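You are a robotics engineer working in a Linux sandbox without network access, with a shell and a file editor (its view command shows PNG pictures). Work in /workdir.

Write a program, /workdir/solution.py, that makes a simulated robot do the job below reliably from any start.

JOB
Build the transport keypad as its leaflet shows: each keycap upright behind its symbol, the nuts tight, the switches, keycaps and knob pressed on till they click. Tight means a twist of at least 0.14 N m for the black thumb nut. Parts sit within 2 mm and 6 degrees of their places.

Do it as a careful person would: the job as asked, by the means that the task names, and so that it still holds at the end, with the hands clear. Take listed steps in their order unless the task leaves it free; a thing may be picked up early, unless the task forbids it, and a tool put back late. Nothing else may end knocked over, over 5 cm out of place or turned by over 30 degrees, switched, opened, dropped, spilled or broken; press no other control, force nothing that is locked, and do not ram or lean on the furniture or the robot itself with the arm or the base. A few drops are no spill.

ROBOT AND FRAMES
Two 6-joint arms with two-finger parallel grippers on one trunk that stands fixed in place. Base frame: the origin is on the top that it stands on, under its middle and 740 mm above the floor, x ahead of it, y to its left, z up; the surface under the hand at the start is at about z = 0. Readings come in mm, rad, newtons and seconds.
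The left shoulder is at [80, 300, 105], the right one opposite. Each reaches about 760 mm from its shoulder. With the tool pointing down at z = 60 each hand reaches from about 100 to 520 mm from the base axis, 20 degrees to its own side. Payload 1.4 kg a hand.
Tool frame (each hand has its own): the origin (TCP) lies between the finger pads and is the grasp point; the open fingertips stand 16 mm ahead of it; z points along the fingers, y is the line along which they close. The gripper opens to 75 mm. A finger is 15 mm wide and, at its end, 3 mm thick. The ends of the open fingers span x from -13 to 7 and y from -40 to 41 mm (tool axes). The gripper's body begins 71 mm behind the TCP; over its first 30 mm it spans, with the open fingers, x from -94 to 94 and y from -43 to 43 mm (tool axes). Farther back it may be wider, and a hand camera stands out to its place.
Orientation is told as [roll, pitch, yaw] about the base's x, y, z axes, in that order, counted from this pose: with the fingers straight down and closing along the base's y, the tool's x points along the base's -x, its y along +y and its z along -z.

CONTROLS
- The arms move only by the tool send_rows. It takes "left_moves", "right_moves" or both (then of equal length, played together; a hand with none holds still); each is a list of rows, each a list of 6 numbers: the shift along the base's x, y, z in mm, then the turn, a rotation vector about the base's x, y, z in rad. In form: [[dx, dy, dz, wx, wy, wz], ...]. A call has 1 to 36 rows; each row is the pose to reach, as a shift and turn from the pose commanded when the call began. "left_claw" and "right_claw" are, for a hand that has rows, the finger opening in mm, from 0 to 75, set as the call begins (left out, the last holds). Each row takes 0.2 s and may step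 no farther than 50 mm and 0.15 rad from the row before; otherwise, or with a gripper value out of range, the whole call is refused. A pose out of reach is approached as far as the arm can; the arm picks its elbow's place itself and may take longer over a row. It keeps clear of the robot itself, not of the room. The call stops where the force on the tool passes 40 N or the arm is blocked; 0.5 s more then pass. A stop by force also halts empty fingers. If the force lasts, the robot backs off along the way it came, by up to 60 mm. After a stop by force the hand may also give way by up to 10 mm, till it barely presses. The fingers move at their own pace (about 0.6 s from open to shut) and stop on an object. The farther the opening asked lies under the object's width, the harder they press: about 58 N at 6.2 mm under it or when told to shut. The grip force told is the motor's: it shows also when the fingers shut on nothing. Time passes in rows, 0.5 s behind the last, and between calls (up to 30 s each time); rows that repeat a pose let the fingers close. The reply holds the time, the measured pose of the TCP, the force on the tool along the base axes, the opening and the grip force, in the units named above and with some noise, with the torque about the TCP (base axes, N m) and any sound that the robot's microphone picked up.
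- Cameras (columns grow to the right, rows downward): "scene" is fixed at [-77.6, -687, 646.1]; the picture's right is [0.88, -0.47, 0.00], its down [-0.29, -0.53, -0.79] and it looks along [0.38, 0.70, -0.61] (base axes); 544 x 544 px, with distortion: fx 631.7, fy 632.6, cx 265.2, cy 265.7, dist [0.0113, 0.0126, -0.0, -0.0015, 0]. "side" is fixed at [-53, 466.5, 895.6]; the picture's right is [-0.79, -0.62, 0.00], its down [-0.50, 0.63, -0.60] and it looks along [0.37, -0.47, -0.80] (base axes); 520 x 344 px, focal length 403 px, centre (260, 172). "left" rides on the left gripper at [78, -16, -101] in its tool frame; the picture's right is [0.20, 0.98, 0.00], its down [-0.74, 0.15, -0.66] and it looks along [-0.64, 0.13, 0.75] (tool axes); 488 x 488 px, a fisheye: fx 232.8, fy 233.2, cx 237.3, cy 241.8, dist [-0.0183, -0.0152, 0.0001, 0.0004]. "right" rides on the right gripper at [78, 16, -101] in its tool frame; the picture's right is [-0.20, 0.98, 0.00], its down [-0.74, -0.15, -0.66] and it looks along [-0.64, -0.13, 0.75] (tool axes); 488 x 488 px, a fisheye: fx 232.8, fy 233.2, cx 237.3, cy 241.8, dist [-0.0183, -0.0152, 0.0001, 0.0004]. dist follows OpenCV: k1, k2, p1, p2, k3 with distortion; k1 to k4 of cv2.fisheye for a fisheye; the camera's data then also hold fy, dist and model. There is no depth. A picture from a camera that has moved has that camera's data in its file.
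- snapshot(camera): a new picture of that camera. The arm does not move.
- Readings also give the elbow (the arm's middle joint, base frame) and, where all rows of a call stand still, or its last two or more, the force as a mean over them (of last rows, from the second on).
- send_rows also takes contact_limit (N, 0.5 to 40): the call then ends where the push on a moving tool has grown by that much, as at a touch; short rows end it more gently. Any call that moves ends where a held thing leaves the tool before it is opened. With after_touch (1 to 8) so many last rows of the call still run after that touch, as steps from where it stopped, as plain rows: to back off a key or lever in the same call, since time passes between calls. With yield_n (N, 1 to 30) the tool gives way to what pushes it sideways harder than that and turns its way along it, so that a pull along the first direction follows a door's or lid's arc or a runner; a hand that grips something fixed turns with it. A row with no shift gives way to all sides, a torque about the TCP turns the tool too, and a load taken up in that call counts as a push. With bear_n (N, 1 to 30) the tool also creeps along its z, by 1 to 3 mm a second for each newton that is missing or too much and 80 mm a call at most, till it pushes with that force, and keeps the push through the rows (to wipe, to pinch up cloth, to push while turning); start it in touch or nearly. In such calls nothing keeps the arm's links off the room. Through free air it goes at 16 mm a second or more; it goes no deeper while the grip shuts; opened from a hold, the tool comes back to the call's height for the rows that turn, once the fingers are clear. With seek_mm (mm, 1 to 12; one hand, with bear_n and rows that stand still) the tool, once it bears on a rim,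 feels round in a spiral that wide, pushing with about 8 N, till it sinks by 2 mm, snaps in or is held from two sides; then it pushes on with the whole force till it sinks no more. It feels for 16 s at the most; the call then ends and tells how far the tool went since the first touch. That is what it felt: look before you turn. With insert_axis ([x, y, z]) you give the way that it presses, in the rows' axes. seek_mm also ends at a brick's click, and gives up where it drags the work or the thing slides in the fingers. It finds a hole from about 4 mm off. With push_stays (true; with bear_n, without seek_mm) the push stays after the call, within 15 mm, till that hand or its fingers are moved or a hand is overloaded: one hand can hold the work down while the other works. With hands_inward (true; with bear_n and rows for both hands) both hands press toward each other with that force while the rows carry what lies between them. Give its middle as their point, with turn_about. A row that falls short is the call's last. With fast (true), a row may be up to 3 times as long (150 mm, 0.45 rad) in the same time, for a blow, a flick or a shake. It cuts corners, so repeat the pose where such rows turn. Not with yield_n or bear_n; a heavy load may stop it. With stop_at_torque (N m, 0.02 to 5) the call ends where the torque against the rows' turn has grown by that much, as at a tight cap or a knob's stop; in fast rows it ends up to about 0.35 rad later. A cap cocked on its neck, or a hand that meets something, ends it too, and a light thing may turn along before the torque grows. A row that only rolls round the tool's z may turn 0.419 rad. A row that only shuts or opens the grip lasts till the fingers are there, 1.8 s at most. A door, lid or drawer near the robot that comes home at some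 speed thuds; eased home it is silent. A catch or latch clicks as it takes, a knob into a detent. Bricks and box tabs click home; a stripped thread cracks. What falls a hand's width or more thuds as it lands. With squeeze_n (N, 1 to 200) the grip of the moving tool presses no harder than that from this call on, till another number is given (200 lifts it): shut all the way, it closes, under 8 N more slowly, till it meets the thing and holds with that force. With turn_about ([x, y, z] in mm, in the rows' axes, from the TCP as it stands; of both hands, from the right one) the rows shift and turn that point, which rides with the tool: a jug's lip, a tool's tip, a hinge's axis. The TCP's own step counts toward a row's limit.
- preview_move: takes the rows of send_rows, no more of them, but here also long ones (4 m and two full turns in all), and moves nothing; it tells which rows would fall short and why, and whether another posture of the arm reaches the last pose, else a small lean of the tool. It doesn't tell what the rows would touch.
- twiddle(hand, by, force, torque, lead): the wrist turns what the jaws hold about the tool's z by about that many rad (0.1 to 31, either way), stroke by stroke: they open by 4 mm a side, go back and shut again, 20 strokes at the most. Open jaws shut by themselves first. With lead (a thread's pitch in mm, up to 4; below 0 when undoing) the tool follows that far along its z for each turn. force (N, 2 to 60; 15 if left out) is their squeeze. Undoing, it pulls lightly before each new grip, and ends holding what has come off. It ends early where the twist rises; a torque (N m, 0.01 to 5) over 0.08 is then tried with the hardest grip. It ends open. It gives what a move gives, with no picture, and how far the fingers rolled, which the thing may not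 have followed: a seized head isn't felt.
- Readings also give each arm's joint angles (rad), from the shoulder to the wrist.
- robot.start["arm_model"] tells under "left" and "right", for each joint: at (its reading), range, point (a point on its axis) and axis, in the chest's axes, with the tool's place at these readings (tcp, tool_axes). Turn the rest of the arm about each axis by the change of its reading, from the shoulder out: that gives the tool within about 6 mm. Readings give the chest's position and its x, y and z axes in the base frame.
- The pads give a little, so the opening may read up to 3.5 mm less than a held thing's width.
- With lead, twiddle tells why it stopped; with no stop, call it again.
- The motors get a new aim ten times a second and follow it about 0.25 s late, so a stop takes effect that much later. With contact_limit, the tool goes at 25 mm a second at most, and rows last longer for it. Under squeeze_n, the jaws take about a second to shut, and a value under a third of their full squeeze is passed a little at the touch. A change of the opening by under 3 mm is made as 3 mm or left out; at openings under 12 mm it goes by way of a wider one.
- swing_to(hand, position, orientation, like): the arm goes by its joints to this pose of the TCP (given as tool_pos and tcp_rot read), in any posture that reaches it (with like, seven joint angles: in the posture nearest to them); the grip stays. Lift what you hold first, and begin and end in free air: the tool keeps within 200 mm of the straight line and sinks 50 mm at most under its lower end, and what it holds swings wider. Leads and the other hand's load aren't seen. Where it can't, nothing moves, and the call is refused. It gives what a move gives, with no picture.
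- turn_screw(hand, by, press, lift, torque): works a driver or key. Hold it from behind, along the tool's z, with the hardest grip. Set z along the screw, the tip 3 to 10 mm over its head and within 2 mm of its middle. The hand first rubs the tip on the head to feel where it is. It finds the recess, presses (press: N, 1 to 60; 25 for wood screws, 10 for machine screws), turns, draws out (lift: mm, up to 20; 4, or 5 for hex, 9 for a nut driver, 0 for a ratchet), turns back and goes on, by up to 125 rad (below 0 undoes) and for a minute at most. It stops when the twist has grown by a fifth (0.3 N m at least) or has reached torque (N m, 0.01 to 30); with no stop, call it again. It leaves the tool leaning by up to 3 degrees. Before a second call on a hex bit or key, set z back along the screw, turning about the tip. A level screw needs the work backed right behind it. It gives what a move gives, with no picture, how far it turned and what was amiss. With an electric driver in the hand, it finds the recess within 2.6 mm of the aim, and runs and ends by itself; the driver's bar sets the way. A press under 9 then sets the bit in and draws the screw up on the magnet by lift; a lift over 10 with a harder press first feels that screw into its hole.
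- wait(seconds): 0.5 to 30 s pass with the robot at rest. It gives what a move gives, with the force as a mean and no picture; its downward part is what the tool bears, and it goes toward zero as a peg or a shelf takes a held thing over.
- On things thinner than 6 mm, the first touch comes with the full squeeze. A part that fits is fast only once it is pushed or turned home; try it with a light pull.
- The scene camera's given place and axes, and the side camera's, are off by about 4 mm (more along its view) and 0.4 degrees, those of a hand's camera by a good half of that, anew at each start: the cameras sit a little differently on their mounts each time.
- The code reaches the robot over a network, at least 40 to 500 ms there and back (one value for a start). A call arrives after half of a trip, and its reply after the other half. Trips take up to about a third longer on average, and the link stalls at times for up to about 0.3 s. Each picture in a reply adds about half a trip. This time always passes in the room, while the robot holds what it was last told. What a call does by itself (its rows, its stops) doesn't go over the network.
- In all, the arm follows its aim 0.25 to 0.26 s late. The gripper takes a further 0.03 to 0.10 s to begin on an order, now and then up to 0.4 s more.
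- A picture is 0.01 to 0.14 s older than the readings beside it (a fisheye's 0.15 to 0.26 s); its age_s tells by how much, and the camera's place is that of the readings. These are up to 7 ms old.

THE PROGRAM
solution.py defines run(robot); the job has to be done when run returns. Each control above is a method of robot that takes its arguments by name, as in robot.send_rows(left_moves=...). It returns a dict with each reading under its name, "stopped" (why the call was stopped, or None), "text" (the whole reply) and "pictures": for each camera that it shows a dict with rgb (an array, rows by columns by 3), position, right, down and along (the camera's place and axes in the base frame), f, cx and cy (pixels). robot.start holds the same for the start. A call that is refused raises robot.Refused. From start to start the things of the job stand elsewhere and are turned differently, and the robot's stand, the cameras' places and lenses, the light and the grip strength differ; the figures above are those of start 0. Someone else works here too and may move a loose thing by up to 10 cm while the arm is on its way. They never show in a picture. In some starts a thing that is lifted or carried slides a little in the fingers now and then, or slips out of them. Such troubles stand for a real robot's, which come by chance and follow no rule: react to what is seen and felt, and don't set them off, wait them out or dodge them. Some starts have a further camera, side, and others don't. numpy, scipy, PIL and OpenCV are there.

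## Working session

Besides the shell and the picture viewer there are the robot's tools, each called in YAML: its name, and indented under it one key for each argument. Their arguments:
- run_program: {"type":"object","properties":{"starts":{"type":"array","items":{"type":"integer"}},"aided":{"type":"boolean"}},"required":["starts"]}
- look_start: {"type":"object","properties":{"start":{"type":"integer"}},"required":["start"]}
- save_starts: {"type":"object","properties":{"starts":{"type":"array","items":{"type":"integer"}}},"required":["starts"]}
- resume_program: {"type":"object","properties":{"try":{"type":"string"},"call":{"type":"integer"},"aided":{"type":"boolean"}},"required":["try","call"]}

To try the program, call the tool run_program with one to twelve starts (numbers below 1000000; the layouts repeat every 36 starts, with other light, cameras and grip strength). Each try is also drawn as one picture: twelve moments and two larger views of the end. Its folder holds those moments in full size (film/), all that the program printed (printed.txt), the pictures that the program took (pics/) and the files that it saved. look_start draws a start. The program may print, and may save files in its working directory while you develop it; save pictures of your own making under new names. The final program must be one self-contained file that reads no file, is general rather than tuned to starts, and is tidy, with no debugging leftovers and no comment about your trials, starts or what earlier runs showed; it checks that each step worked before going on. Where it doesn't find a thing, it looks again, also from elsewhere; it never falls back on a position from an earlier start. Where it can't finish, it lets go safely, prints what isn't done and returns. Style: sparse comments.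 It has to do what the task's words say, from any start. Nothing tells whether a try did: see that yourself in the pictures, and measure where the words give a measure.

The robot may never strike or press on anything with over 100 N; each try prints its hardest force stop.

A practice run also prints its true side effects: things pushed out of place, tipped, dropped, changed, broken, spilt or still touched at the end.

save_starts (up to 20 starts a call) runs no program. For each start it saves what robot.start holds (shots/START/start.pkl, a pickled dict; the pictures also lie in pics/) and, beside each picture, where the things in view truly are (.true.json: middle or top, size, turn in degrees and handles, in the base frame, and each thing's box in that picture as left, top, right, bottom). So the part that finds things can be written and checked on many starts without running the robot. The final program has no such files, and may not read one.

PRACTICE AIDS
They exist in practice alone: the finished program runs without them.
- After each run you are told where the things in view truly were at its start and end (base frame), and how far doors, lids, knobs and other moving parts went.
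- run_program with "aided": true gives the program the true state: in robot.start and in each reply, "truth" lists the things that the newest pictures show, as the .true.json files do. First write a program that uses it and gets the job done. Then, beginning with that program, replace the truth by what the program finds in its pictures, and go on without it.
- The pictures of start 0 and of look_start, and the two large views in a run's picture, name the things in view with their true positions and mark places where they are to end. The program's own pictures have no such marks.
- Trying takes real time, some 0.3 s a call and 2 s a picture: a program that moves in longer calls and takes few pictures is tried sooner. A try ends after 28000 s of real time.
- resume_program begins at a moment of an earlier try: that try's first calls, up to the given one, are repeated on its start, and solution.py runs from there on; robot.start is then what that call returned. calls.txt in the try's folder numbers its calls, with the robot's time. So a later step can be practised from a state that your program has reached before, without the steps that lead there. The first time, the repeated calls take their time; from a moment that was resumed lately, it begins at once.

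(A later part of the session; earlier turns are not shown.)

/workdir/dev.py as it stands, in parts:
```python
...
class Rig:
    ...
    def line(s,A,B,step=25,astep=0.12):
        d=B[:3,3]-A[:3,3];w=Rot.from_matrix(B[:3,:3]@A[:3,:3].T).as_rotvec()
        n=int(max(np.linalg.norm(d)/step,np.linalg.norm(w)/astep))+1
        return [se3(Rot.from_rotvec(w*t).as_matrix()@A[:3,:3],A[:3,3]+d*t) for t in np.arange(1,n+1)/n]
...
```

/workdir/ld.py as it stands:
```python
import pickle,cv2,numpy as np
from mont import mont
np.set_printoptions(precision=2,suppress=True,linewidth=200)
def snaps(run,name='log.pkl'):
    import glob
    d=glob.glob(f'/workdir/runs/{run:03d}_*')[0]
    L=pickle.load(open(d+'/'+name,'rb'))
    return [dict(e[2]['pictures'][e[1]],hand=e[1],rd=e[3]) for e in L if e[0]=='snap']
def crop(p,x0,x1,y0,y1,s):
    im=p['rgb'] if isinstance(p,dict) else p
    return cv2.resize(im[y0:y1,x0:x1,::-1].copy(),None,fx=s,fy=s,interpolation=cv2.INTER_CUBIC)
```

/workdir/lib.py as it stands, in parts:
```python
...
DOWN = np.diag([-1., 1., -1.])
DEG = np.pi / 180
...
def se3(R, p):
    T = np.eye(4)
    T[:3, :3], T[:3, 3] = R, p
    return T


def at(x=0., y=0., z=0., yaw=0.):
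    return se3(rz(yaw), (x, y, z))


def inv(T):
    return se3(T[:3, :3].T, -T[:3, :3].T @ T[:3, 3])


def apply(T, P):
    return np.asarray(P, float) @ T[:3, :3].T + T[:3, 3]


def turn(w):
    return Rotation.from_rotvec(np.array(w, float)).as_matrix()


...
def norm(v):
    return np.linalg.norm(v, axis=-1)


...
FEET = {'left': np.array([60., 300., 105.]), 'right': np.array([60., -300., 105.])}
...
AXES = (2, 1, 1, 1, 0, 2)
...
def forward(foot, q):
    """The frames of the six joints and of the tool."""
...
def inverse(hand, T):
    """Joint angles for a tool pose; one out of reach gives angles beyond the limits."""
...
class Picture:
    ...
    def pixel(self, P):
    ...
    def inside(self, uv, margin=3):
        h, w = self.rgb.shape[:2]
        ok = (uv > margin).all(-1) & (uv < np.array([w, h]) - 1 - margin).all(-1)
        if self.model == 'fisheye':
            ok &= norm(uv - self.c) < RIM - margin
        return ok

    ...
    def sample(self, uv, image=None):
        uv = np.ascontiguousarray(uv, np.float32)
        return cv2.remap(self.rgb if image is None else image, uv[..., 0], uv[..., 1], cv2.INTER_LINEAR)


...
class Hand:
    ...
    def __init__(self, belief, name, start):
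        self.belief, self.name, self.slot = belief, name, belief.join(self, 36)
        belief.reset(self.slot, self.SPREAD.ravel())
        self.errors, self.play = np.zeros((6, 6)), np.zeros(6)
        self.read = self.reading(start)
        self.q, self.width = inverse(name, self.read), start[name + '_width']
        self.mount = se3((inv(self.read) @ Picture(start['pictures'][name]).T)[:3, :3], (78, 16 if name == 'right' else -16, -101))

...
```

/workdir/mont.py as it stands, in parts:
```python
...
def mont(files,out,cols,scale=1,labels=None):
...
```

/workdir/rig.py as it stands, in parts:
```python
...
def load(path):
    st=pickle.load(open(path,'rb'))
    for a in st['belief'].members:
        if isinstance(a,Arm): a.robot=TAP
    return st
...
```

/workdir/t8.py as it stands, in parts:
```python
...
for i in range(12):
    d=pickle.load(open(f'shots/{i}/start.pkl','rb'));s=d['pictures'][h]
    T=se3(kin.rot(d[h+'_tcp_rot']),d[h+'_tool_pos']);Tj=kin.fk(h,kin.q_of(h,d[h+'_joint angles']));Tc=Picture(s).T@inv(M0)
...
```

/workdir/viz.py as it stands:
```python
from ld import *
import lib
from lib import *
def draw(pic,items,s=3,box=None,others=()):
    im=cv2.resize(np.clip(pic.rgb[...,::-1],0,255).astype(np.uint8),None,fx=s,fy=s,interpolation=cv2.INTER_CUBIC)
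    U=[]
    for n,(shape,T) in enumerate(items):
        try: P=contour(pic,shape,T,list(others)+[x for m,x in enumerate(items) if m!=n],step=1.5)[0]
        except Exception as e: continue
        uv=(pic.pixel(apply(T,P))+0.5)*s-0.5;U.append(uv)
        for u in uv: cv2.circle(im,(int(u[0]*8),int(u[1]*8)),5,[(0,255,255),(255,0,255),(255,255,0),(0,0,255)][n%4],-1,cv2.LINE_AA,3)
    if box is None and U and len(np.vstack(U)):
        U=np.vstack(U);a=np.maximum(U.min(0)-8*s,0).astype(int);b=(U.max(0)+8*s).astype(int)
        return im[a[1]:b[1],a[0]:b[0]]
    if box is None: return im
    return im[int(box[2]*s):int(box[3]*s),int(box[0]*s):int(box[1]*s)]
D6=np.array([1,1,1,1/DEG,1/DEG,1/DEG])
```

View /workdir/v/lay.png

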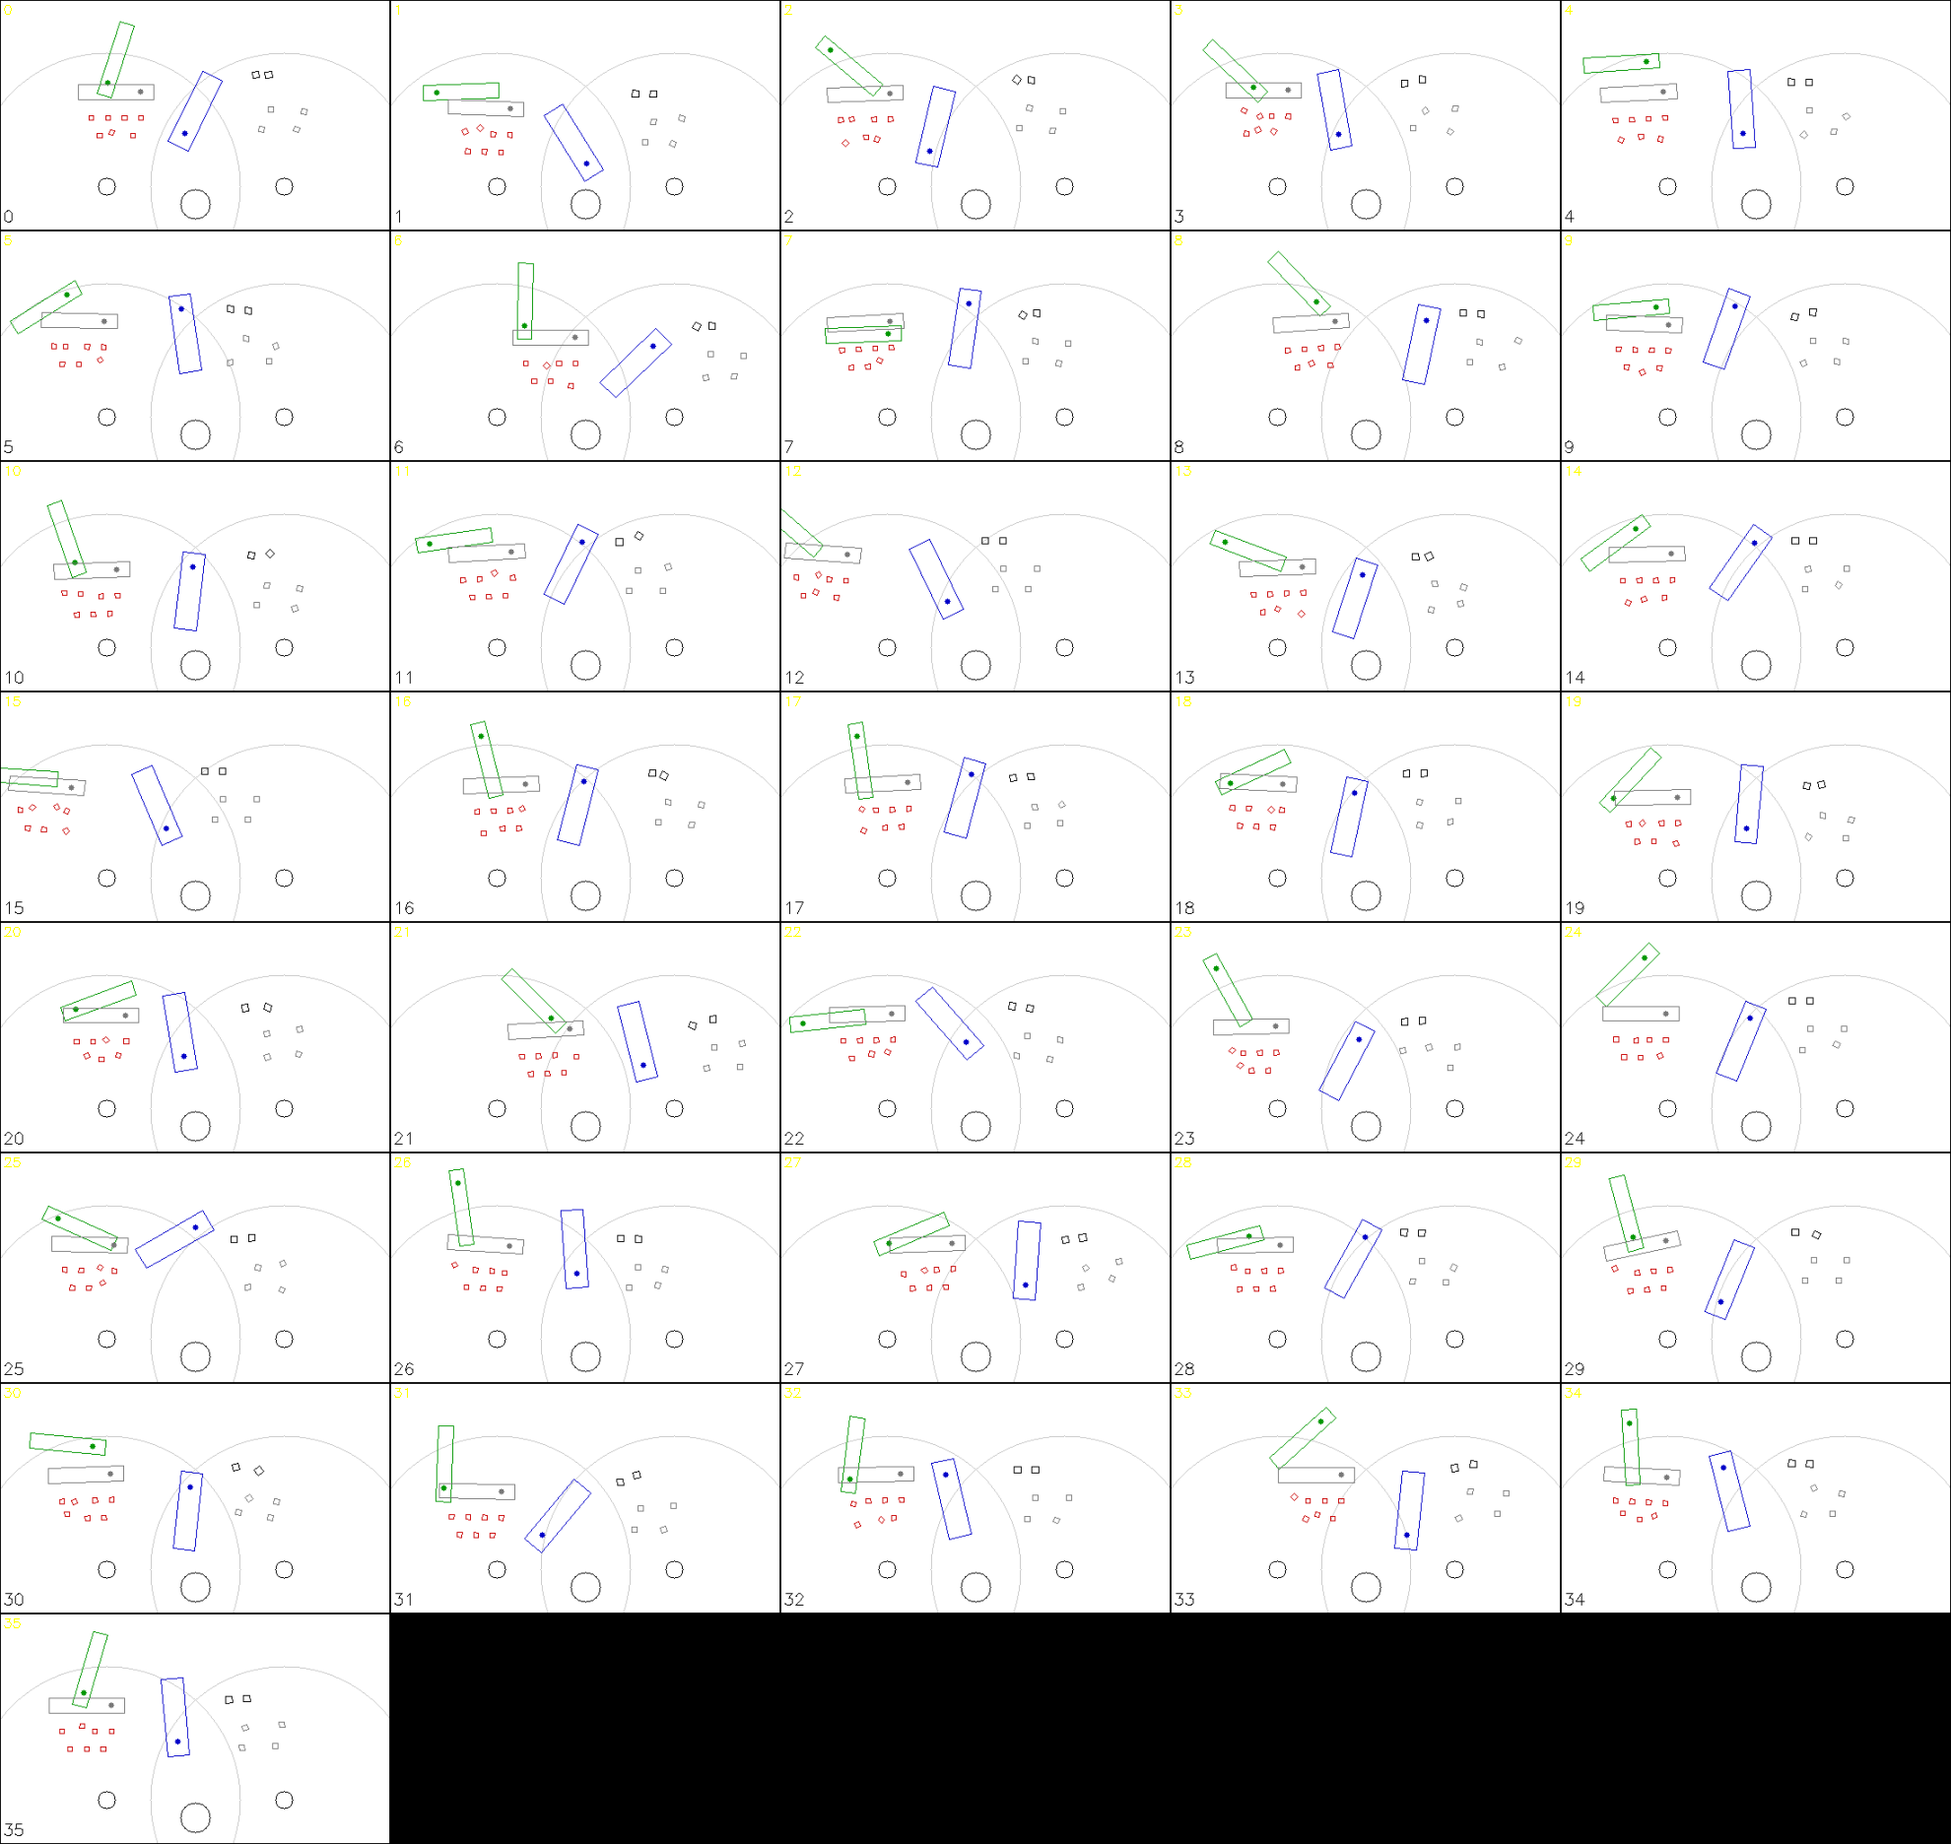

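View /workdir/v/b.png

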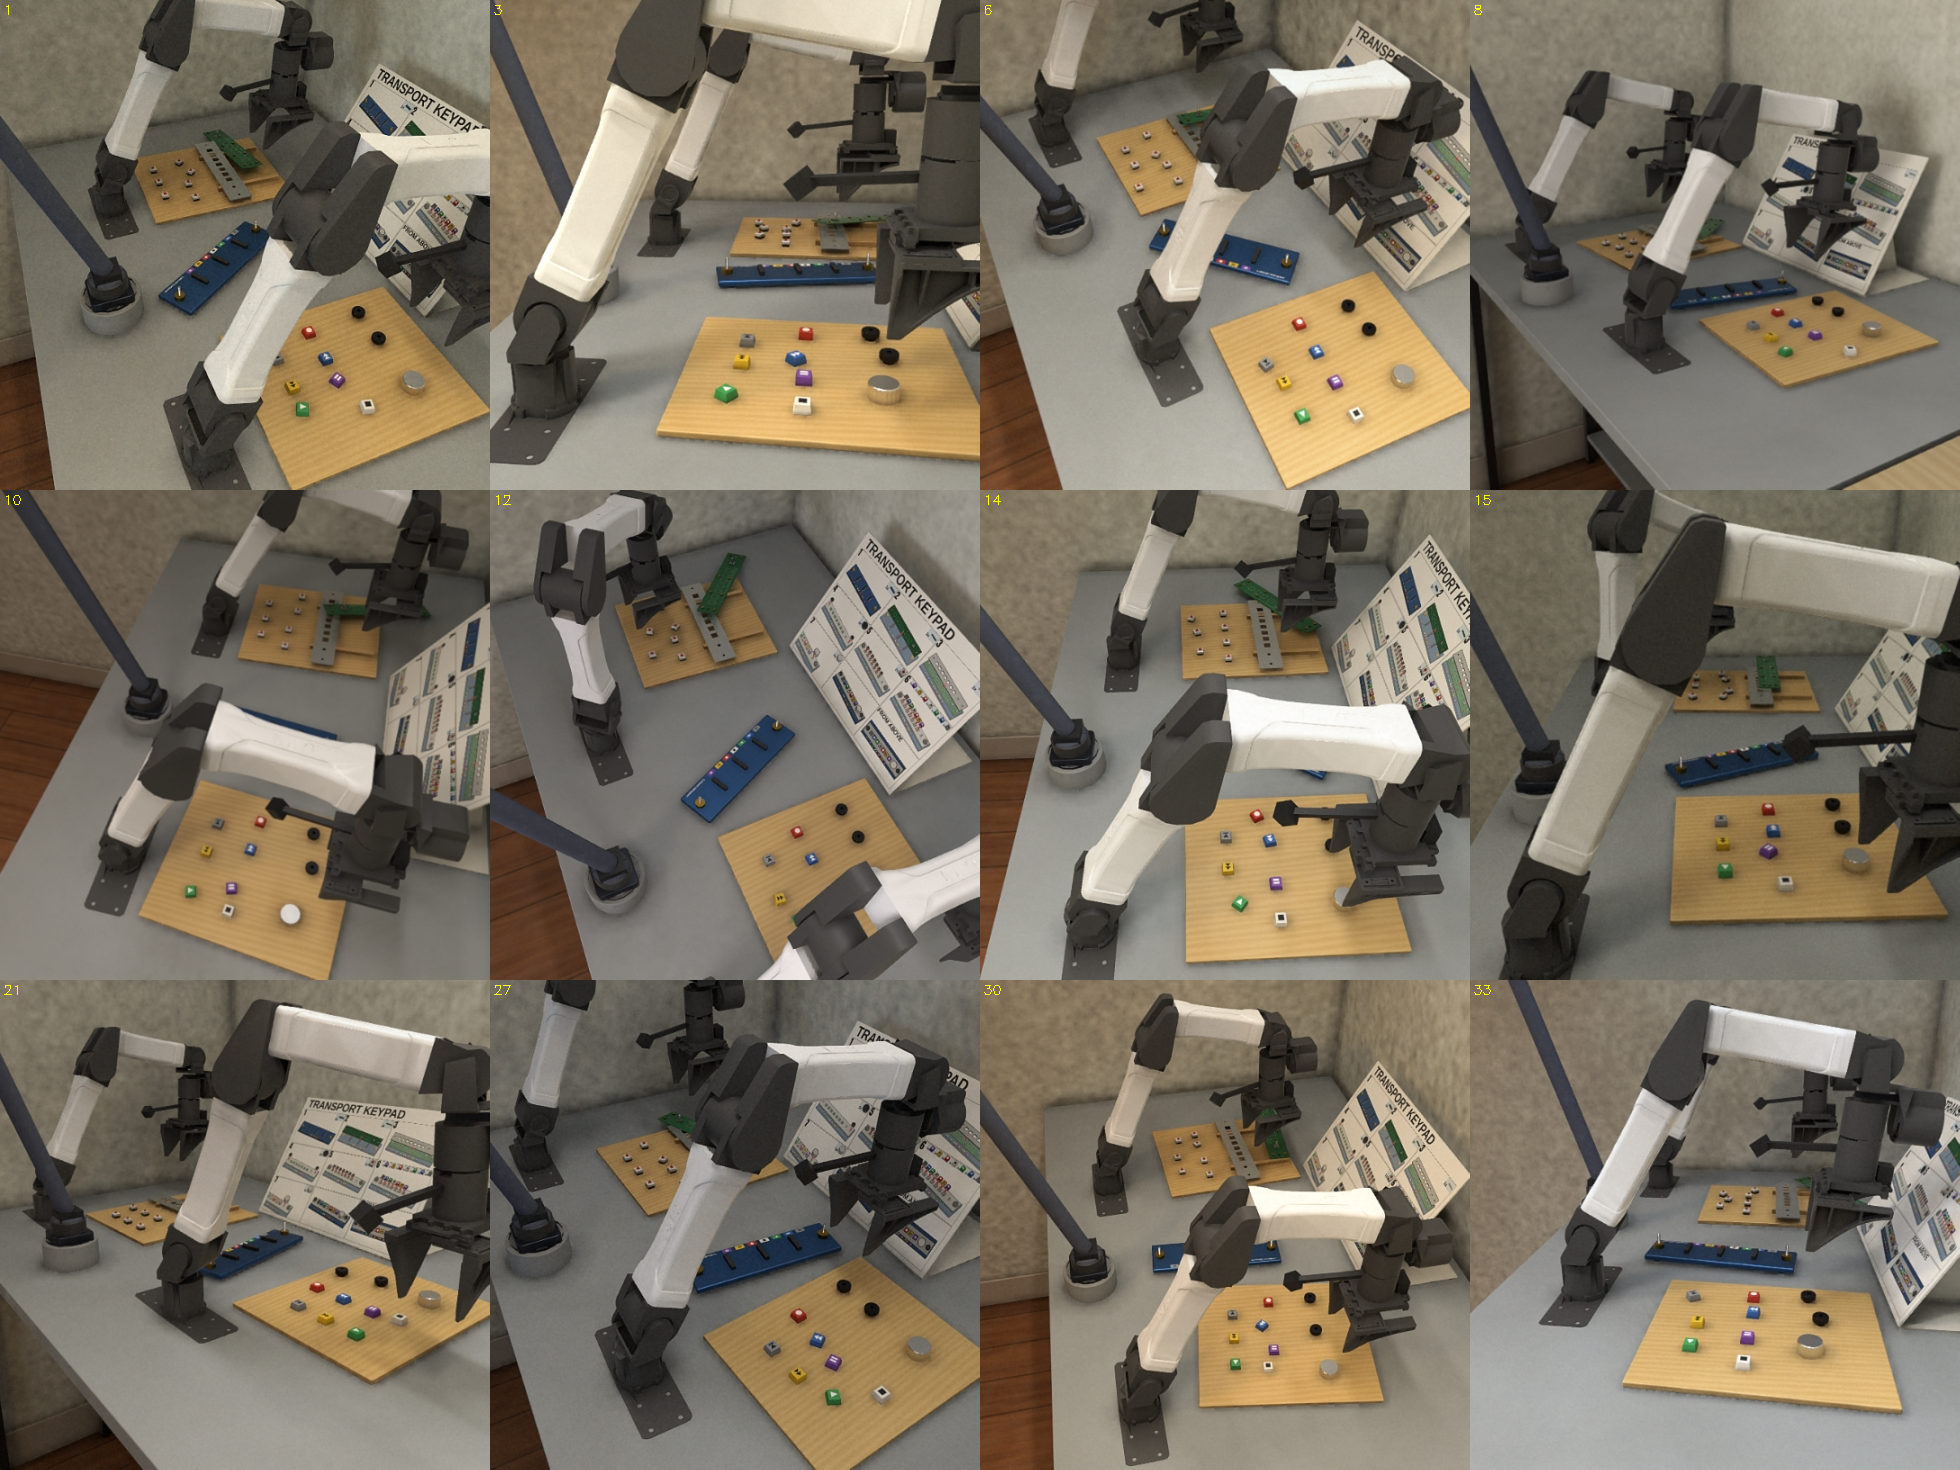

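```bash
cd /workdir && cat > t20.py <<'EOF'
from viz import *
ims=[]
def ortho(pic,T,z=0,res=2.5):
    X,Y=np.meshgrid(np.arange(750,50,-res),np.arange(750,-650,-res),indexing='ij');P=apply(inv(T),np.stack([X,Y,np.full_like(X,z)],-1));uv=pic.pixel(P)
    ok=pic.inside(uv)&(P[...,2]>0);return np.where(ok[...,None],pic.sample(uv),0)
for i in (0,1,6,8,10,12,14,15,21,23,25,31,19,13,33):
    st=pickle.load(open(f'shots/{i}/start.pkl','rb'));pics=st['pictures'];p=Picture(pics['side' if 'side' in pics else 'scene']);im=ortho(p,p.T)
    im=np.ascontiguousarray(im[...,::-1].clip(0,255).astype(np.uint8))
    for x in (400,500,600): cv2.line(im,(0,int((750-x)/2.5)),(999,int((750-x)/2.5)),(0,0,255),1)
    cv2.line(im,(300,0),(300,999),(0,0,255),1);cv2.putText(im,str(i),(3,270),0,.7,(0,255,255),2);ims.append(im)
mont(ims,'v/a.png',3,1.1)
EOF
python t20.py
```

```text
(no output)
```

View /workdir/v/a.png

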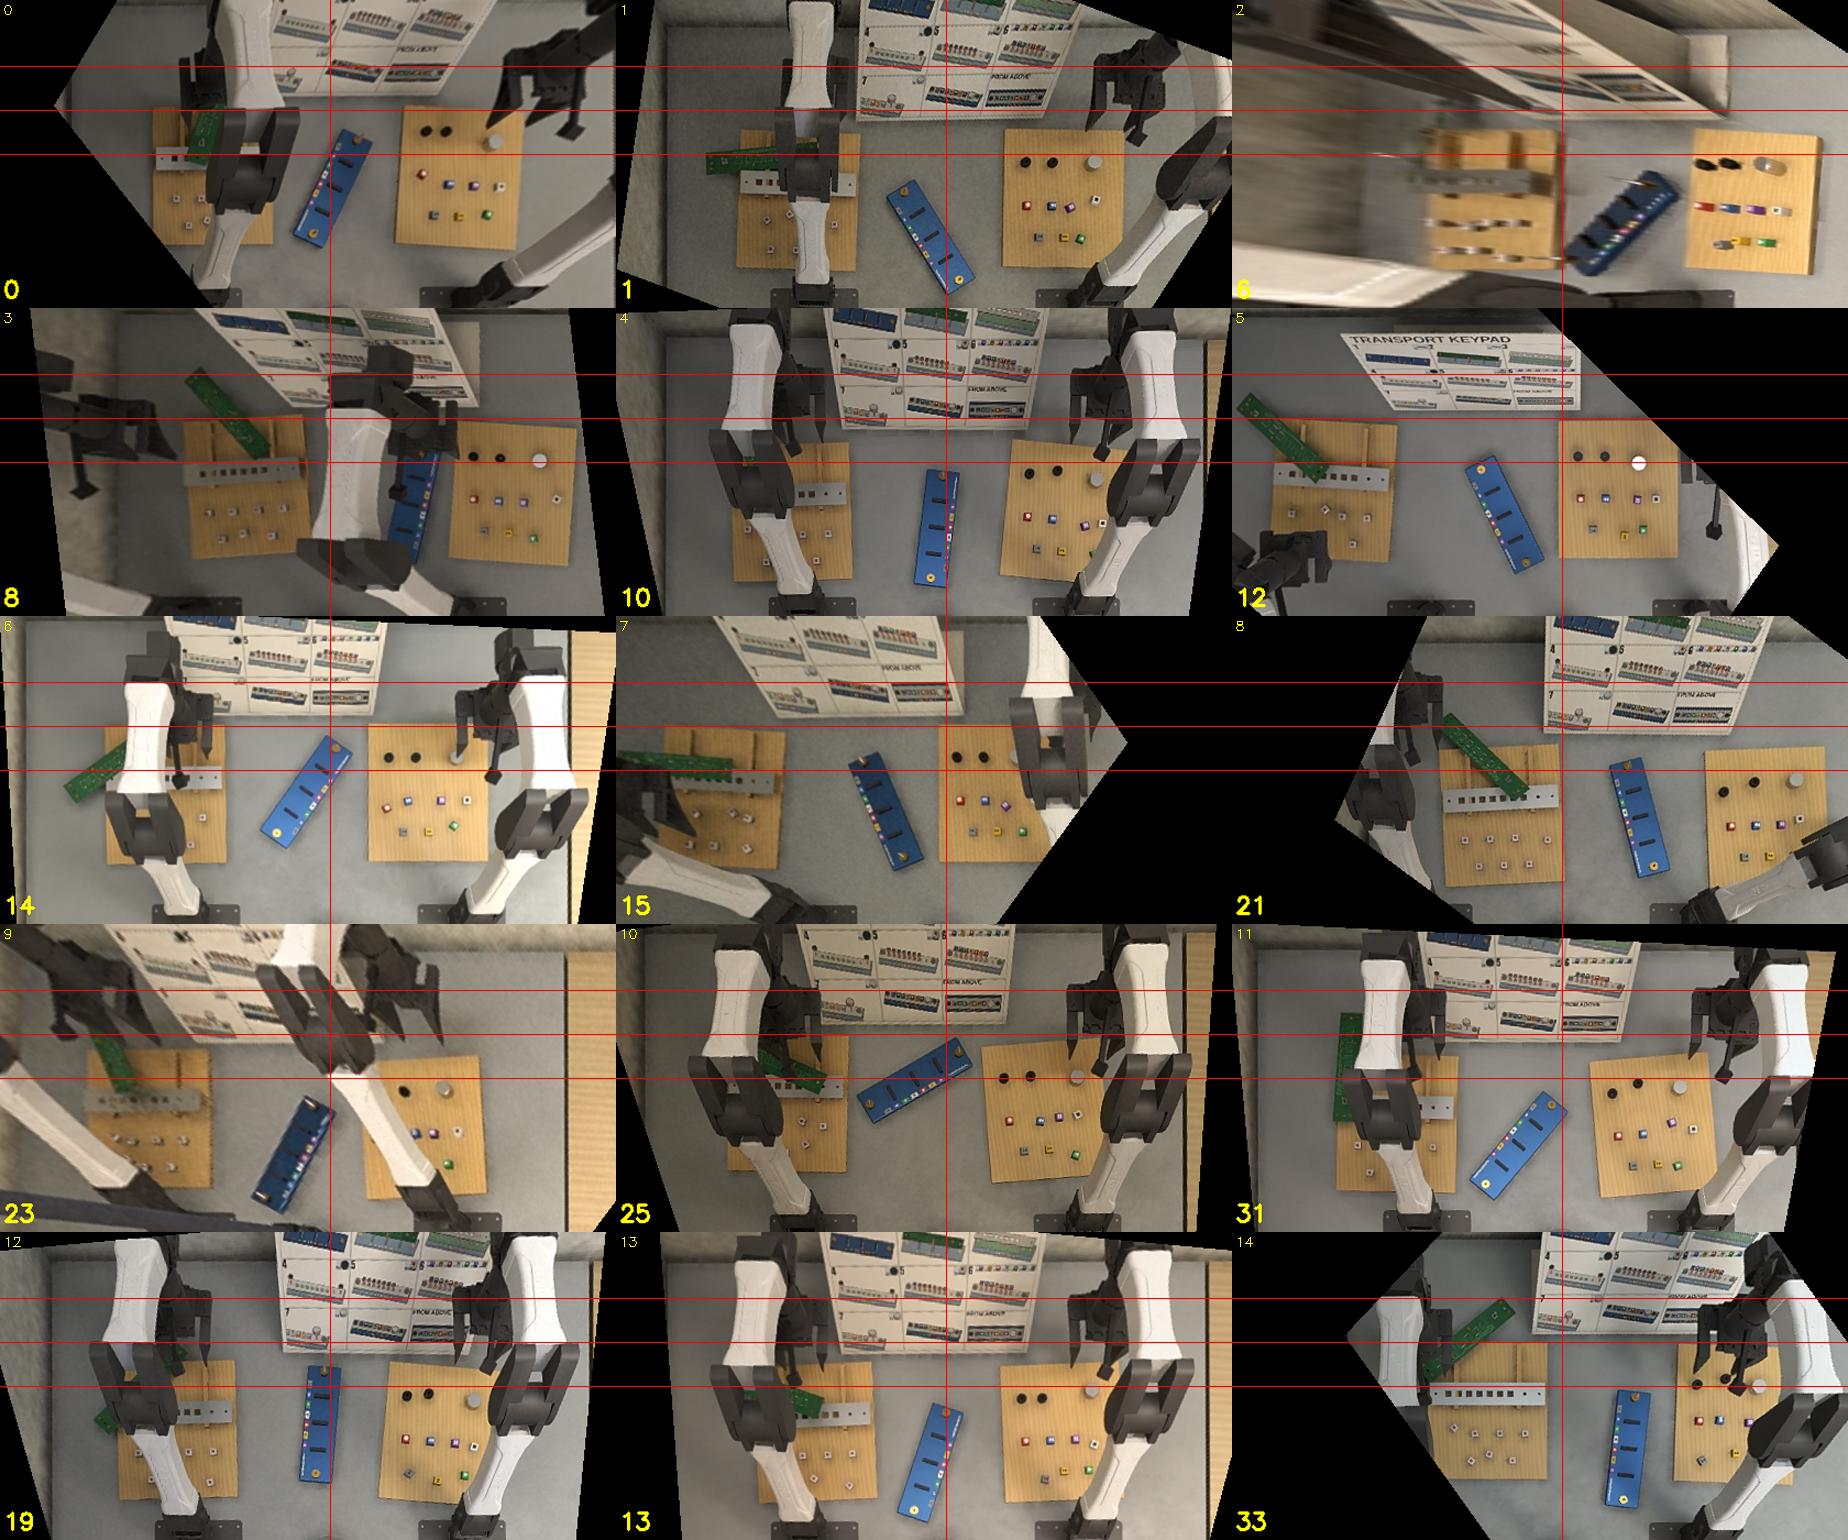

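```bash
cd /workdir && cat > t21.py <<'EOF'
from viz import *
import glob
def jac(hand,q):
    fr=forward(at(*FEET[hand]),q);p=fr[6][:3,3]
    return np.stack([np.r_[np.cross(F[:3,a],p-F[:3,3]),F[:3,a]] for F,a in zip(fr,AXES)],1)
X=[];Y=[]
for run in ('013_start36','011_start0','011_start72'):
    calls=pickle.load(open(f'runs/{run}/calls.pkl','rb'))
    for hand in('left','right'):
        rd=lambda r:se3(Rotation.from_euler('xyz',r[hand+'_tcp_rot']).as_matrix()@DOWN,r[hand+'_tool_pos'])
        prev=calls[0][2];order=rd(prev);pl=None
        for n,(k,kw,r) in enumerate(calls[1:]):
            if k!='send_rows' or hand+'_moves' not in kw: continue
            d=np.array(kw[hand+'_moves'][-1]);order=se3(turn(d[3:])@order[:3,:3],order[:3,3]+d[:3])
            q=inverse(hand,rd(r));lag=inverse(hand,order)-q
            w=np.r_[np.array(r[hand+'_force'])/1000,r[hand+'_ft_torque']];tau=-jac(hand,q).T@w
            if pl is not None and norm(d[:3])<15 and not r['stopped']: X.append(lag-pl[0]);Y.append(tau-pl[1])
            pl=lag,tau
            if run[2]=='3' and r[hand+'_force'][2]>6: print(n,hand[0],np.round(r[hand+'_force'],1),np.round(r[hand+'_ft_torque'],2),(lag/DEG).round(1),tau.round(2),r.get('heard') or '')
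X,Y=np.array(X),np.array(Y);print(len(X))
for j in range(6):
    k=(X[:,j]@Y[:,j])/(X[:,j]@X[:,j]);print(j,'K %.1f'%k,'res %.3f'%np.std(Y[:,j]-k*X[:,j]),'sig %.3f'%np.std(Y[:,j]))
EOF
python t21.py | tail -50
```

```text
65 l [ 2.4 -1.7 15.4] [ 0.11  0.   -0.04] [-0.3  4.   1.9 -4.2  1.5  0.7] [-0.32  5.71  4.03  0.09  0.27 -0.02] 
66 l [ 0.3  0.5 18.2] [0.09 0.06 0.03] [-0.4  4.6  2.1 -4.6  1.6  0.8] [-0.24  6.54  3.79 -0.74  0.43  0.01] 
67 l [ 1.6  0.  20.2] [0.07 0.01 0.03] [-0.5  5.3  2.1 -5.   1.8  0.8] [-0.53  7.39  4.62 -0.46  0.36 -0.01] 
68 l [-1.5  4.2 20.1] [ 0.01  0.04 -0.06] [-0.5  5.8  2.3 -5.5  1.9  0.9] [-0.43  7.08  3.18 -1.69  0.35  0.26] 
69 l [-1.2  2.5 22. ] [ 0.14 -0.01 -0.01] [-0.6  6.4  2.4 -5.9  2.1  1. ] [-0.19  7.8   3.94 -1.46  0.43  0.13] 
95 l [-0.1  0.4  8. ] [ 0.06 -0.03  0.02] [-0.3  2.3  0.7 -2.1  0.2  0.4] [-0.07  2.77  1.61 -0.37  0.15  0.  ] 
96 l [-1.8  2.6  7.3] [ 0.    0.01 -0.04] [-0.1  2.7  0.9 -2.5  0.2  0.4] [ 0.07  2.38  0.68 -0.99  0.2   0.16] snap
97 l [-0.7  1.8  9.3] [ 0.   -0.05 -0.04] [-0.2  3.3  1.2 -3.   0.5  0.5] [-0.11  3.2   1.52 -0.7   0.15  0.12] 
98 l [ 1.4  0.2 12.9] [ 0.1  -0.05 -0.02] [-0.3  3.9  1.4 -3.5  0.6  0.6] [-0.46  4.54  2.96 -0.28  0.09  0.04] 
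99 l [-1.1  4.2 15.5] [ 0.04 -0.12  0.05] [-0.5  4.5  1.5 -4.1  0.9  0.8] [-0.57  5.27  2.27 -1.4   0.08  0.14] 
100 l [-1.1  3.6 15.4] [ 0.04 -0.05 -0.03] [-0.5  5.   1.9 -4.8  1.   0.9] [-0.36  5.22  2.33 -1.33  0.18  0.2 ] 
101 l [ 0.4  1.5 19.5] [ 0.09 -0.05  0.  ] [-0.6  5.5  2.2 -5.3  1.2  1. ] [-0.43  6.78  3.92 -0.87  0.3   0.08] 
102 l [ 0.1  2.2 23.1] [ 0.09 -0.04  0.01] [-0.7  6.   2.5 -5.9  1.4  1.1] [-0.49  8.01  4.49 -1.17  0.38  0.11] 
103 l [ 0.2  3.6 24.4] [ 0.07 -0.05 -0.02] [-0.8  6.6  2.7 -6.4  1.6  1.2] [-0.78  8.43  4.49 -1.44  0.27  0.2 ] 
131 r [-1.  -1.8  7.5] [ 0.   -0.01  0.02] [-0.3  1.3  1.2 -1.6 -1.1 -0.3] [ 0.14  2.62  1.13 -0.68 -0.18 -0.09] 
132 r [ 0.3 -0.2  8.4] [-0.03 -0.01  0.04] [-0.   2.1  1.1 -1.8 -1.6 -0.6] [ 0.1   3.02  1.87 -0.23 -0.24 -0.03] 
133 r [ 2.   0.5 12. ] [-0.06  0.05  0.04] [ 0.   2.7  1.2 -2.1 -2.  -0.7] [ 0.41  4.33  3.08  0.02 -0.28  0.01] 
134 r [ 0.9 -1.7 11.8] [-0.02  0.01  0.07] [ 0.2  3.3  1.3 -2.4 -2.3 -0.6] [ 0.62  4.21  2.46 -0.47 -0.14 -0.12] 
135 r [-0.8 -2.9 13.7] [0.02 0.04 0.  ] [ 0.4  3.6  1.9 -3.3 -2.4 -0.6] [ 0.49  4.8   2.3  -1.03 -0.3  -0.11] 
136 r [ 1.  -0.7 17.6] [-0.12  0.04  0.02] [ 0.5  3.9  2.5 -4.1 -2.5 -0.7] [ 0.44  6.25  3.84 -0.57 -0.41 -0.02] 
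137 r [ 2.  -1.4 18.6] [-0.04  0.06  0.01] [ 0.4  4.4  3.1 -4.9 -2.3 -0.3] [ 0.92  6.67  4.17 -0.5  -0.3  -0.05] 
138 r [ 0.7 -1.5 20.9] [-0.13  0.02 -0.01] [ 0.4  4.8  3.4 -5.6 -2.1 -0.3] [ 0.59  7.42  4.37 -0.84 -0.43 -0.03] 
170 r [2.5 1.6 6.7] [-0.04  0.02 -0.03] [-0.1  1.3  0.4 -0.8 -0.6  0.2] [ 0.39  2.41  2.25  0.46 -0.13  0.11] 
171 r [2.2 1.1 8. ] [-0.06  0.   -0.02] [-0.1  1.7  0.9 -1.5 -0.5  0.1] [ 0.41  2.83  2.37  0.29 -0.13  0.08] 
172 r [1.7 0.9 9.6] [-0.08  0.02 -0.02] [-0.1  2.1  1.4 -2.2 -0.5  0.1] [ 0.31  3.33  2.56  0.1  -0.22  0.07] 
173 r [ 3.   0.9 13.9] [-0.17  0.01  0.03] [ 0.1  2.7  1.5 -2.6 -1.2  0. ] [ 0.63  4.8   3.72  0.15 -0.19  0.04] 
174 r [-0.1 -1.1 13.9] [-0.07 -0.03  0.03] [ 0.2  3.3  1.8 -3.1 -1.6 -0.4] [ 0.19  4.73  2.8  -0.62 -0.37 -0.06] 
175 r [-0.8 -2.4 14.8] [-0.05  0.02  0.03] [ 0.3  3.9  2.  -3.6 -2.  -0.7] [ 0.28  4.95  2.58 -1.   -0.38 -0.12] 
176 r [-0.2 -2.1 17. ] [-0.06  0.    0.06] [ 0.5  4.3  2.4 -4.2 -2.3 -0.7] [ 0.36  5.74  3.24 -0.91 -0.41 -0.13] 
177 r [ 1.7 -2.2 20. ] [-0.08 -0.01  0.04] [ 0.6  4.8  2.7 -4.9 -2.6 -0.9] [ 0.95  6.84  4.26 -0.7  -0.27 -0.11] 
178 r [ 2.  -0.8 21.8] [-0.11  0.    0.01] [ 0.8  5.4  3.  -5.4 -2.8 -1. ] [ 0.75  7.49  4.97 -0.48 -0.45 -0.01] 
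205 r [0.1 0.5 7.6] [-0.05  0.   -0.01] [-0.3  0.9  1.1 -0.9 -0.6 -0.3] [-0.02  2.19  1.69 -0.22 -0.1   0.03] 
207 r [ 0.  -1.2  8.6] [ 0.01 -0.01  0.03] [-0.1  1.2  1.8 -1.8 -0.6 -0.4] [ 0.12  2.48  1.5  -0.58 -0.03 -0.05] 
208 r [ 0.4  1.4 10.2] [ 0.01 -0.07  0.  ] [ 0.   1.7  2.3 -2.6 -0.6 -0.4] [-0.06  3.06  2.59 -0.01 -0.12  0.04] 
209 r [ 0.1 -1.1 11.3] [ 0.03 -0.05  0.04] [-0.2  2.1  2.9 -3.5 -0.6 -0.2] [ 0.12  3.31  2.14 -0.62 -0.03 -0.05] 
210 r [ 0.9  1.4 15.8] [-0.02 -0.02  0.02] [ 0.   2.6  3.4 -4.2 -0.6 -0.3] [ 0.07  4.66  3.78 -0.22 -0.16  0.01] 
211 r [ 0.8  1.1 19.7] [-0.06 -0.04 -0.02] [-0.   3.6  3.2 -4.2 -0.6 -0.4] [ 0.11  5.76  4.52 -0.42 -0.17  0.06] 
212 r [ 0.8 -0.3 20.4] [-0.01 -0.03  0.04] [-0.1  4.4  3.3 -4.6 -0.6 -0.4] [ 0.23  5.96  4.34 -0.71 -0.11 -0.04] 
213 r [-0.1 -0.6 19.1] [ 0.05 -0.2   0.05] [-0.2  4.1  3.5 -3.2 -0.3 -0.4] [-0.    5.82  4.03 -0.65 -0.07 -0.04] 
214 r [ 0.5 -1.1 22. ] [ 0.07 -0.26  0.  ] [-0.2  4.8  3.6 -3.6 -0.1 -0.3] [ 0.28  6.72  4.59 -0.8   0.07 -0.02] 
215 r [-0.6 -2.1 24.9] [ 0.1  -0.26  0.04] [-0.3  5.4  4.  -4.3 -0.  -0.1] [ 0.05  7.56  4.78 -1.25 -0.08 -0.04] 
216 r [-1.2 -1.3 25.7] [ 0.06 -0.27  0.07] [-0.1  5.9  4.4 -5.1 -0.1 -0.1] [-0.26  7.78  5.01 -1.23 -0.23 -0.03] 
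217 r [-1.2 -0.5 28.1] [ 0.   -0.23  0.  ] [-0.2  6.2  4.5 -5.8 -0.  -0.1] [-0.29  8.42  5.58 -1.28 -0.32  0.07] 
446
0 K -0.1 res 0.327 sig 0.327
1 K 32.7 res 0.661 sig 0.683
2 K 36.3 res 0.999 sig 1.022
3 K 7.3 res 0.707 sig 0.709
4 K -2.7 res 0.137 sig 0.137
5 K 1.4 res 0.116 sig 0.116
```

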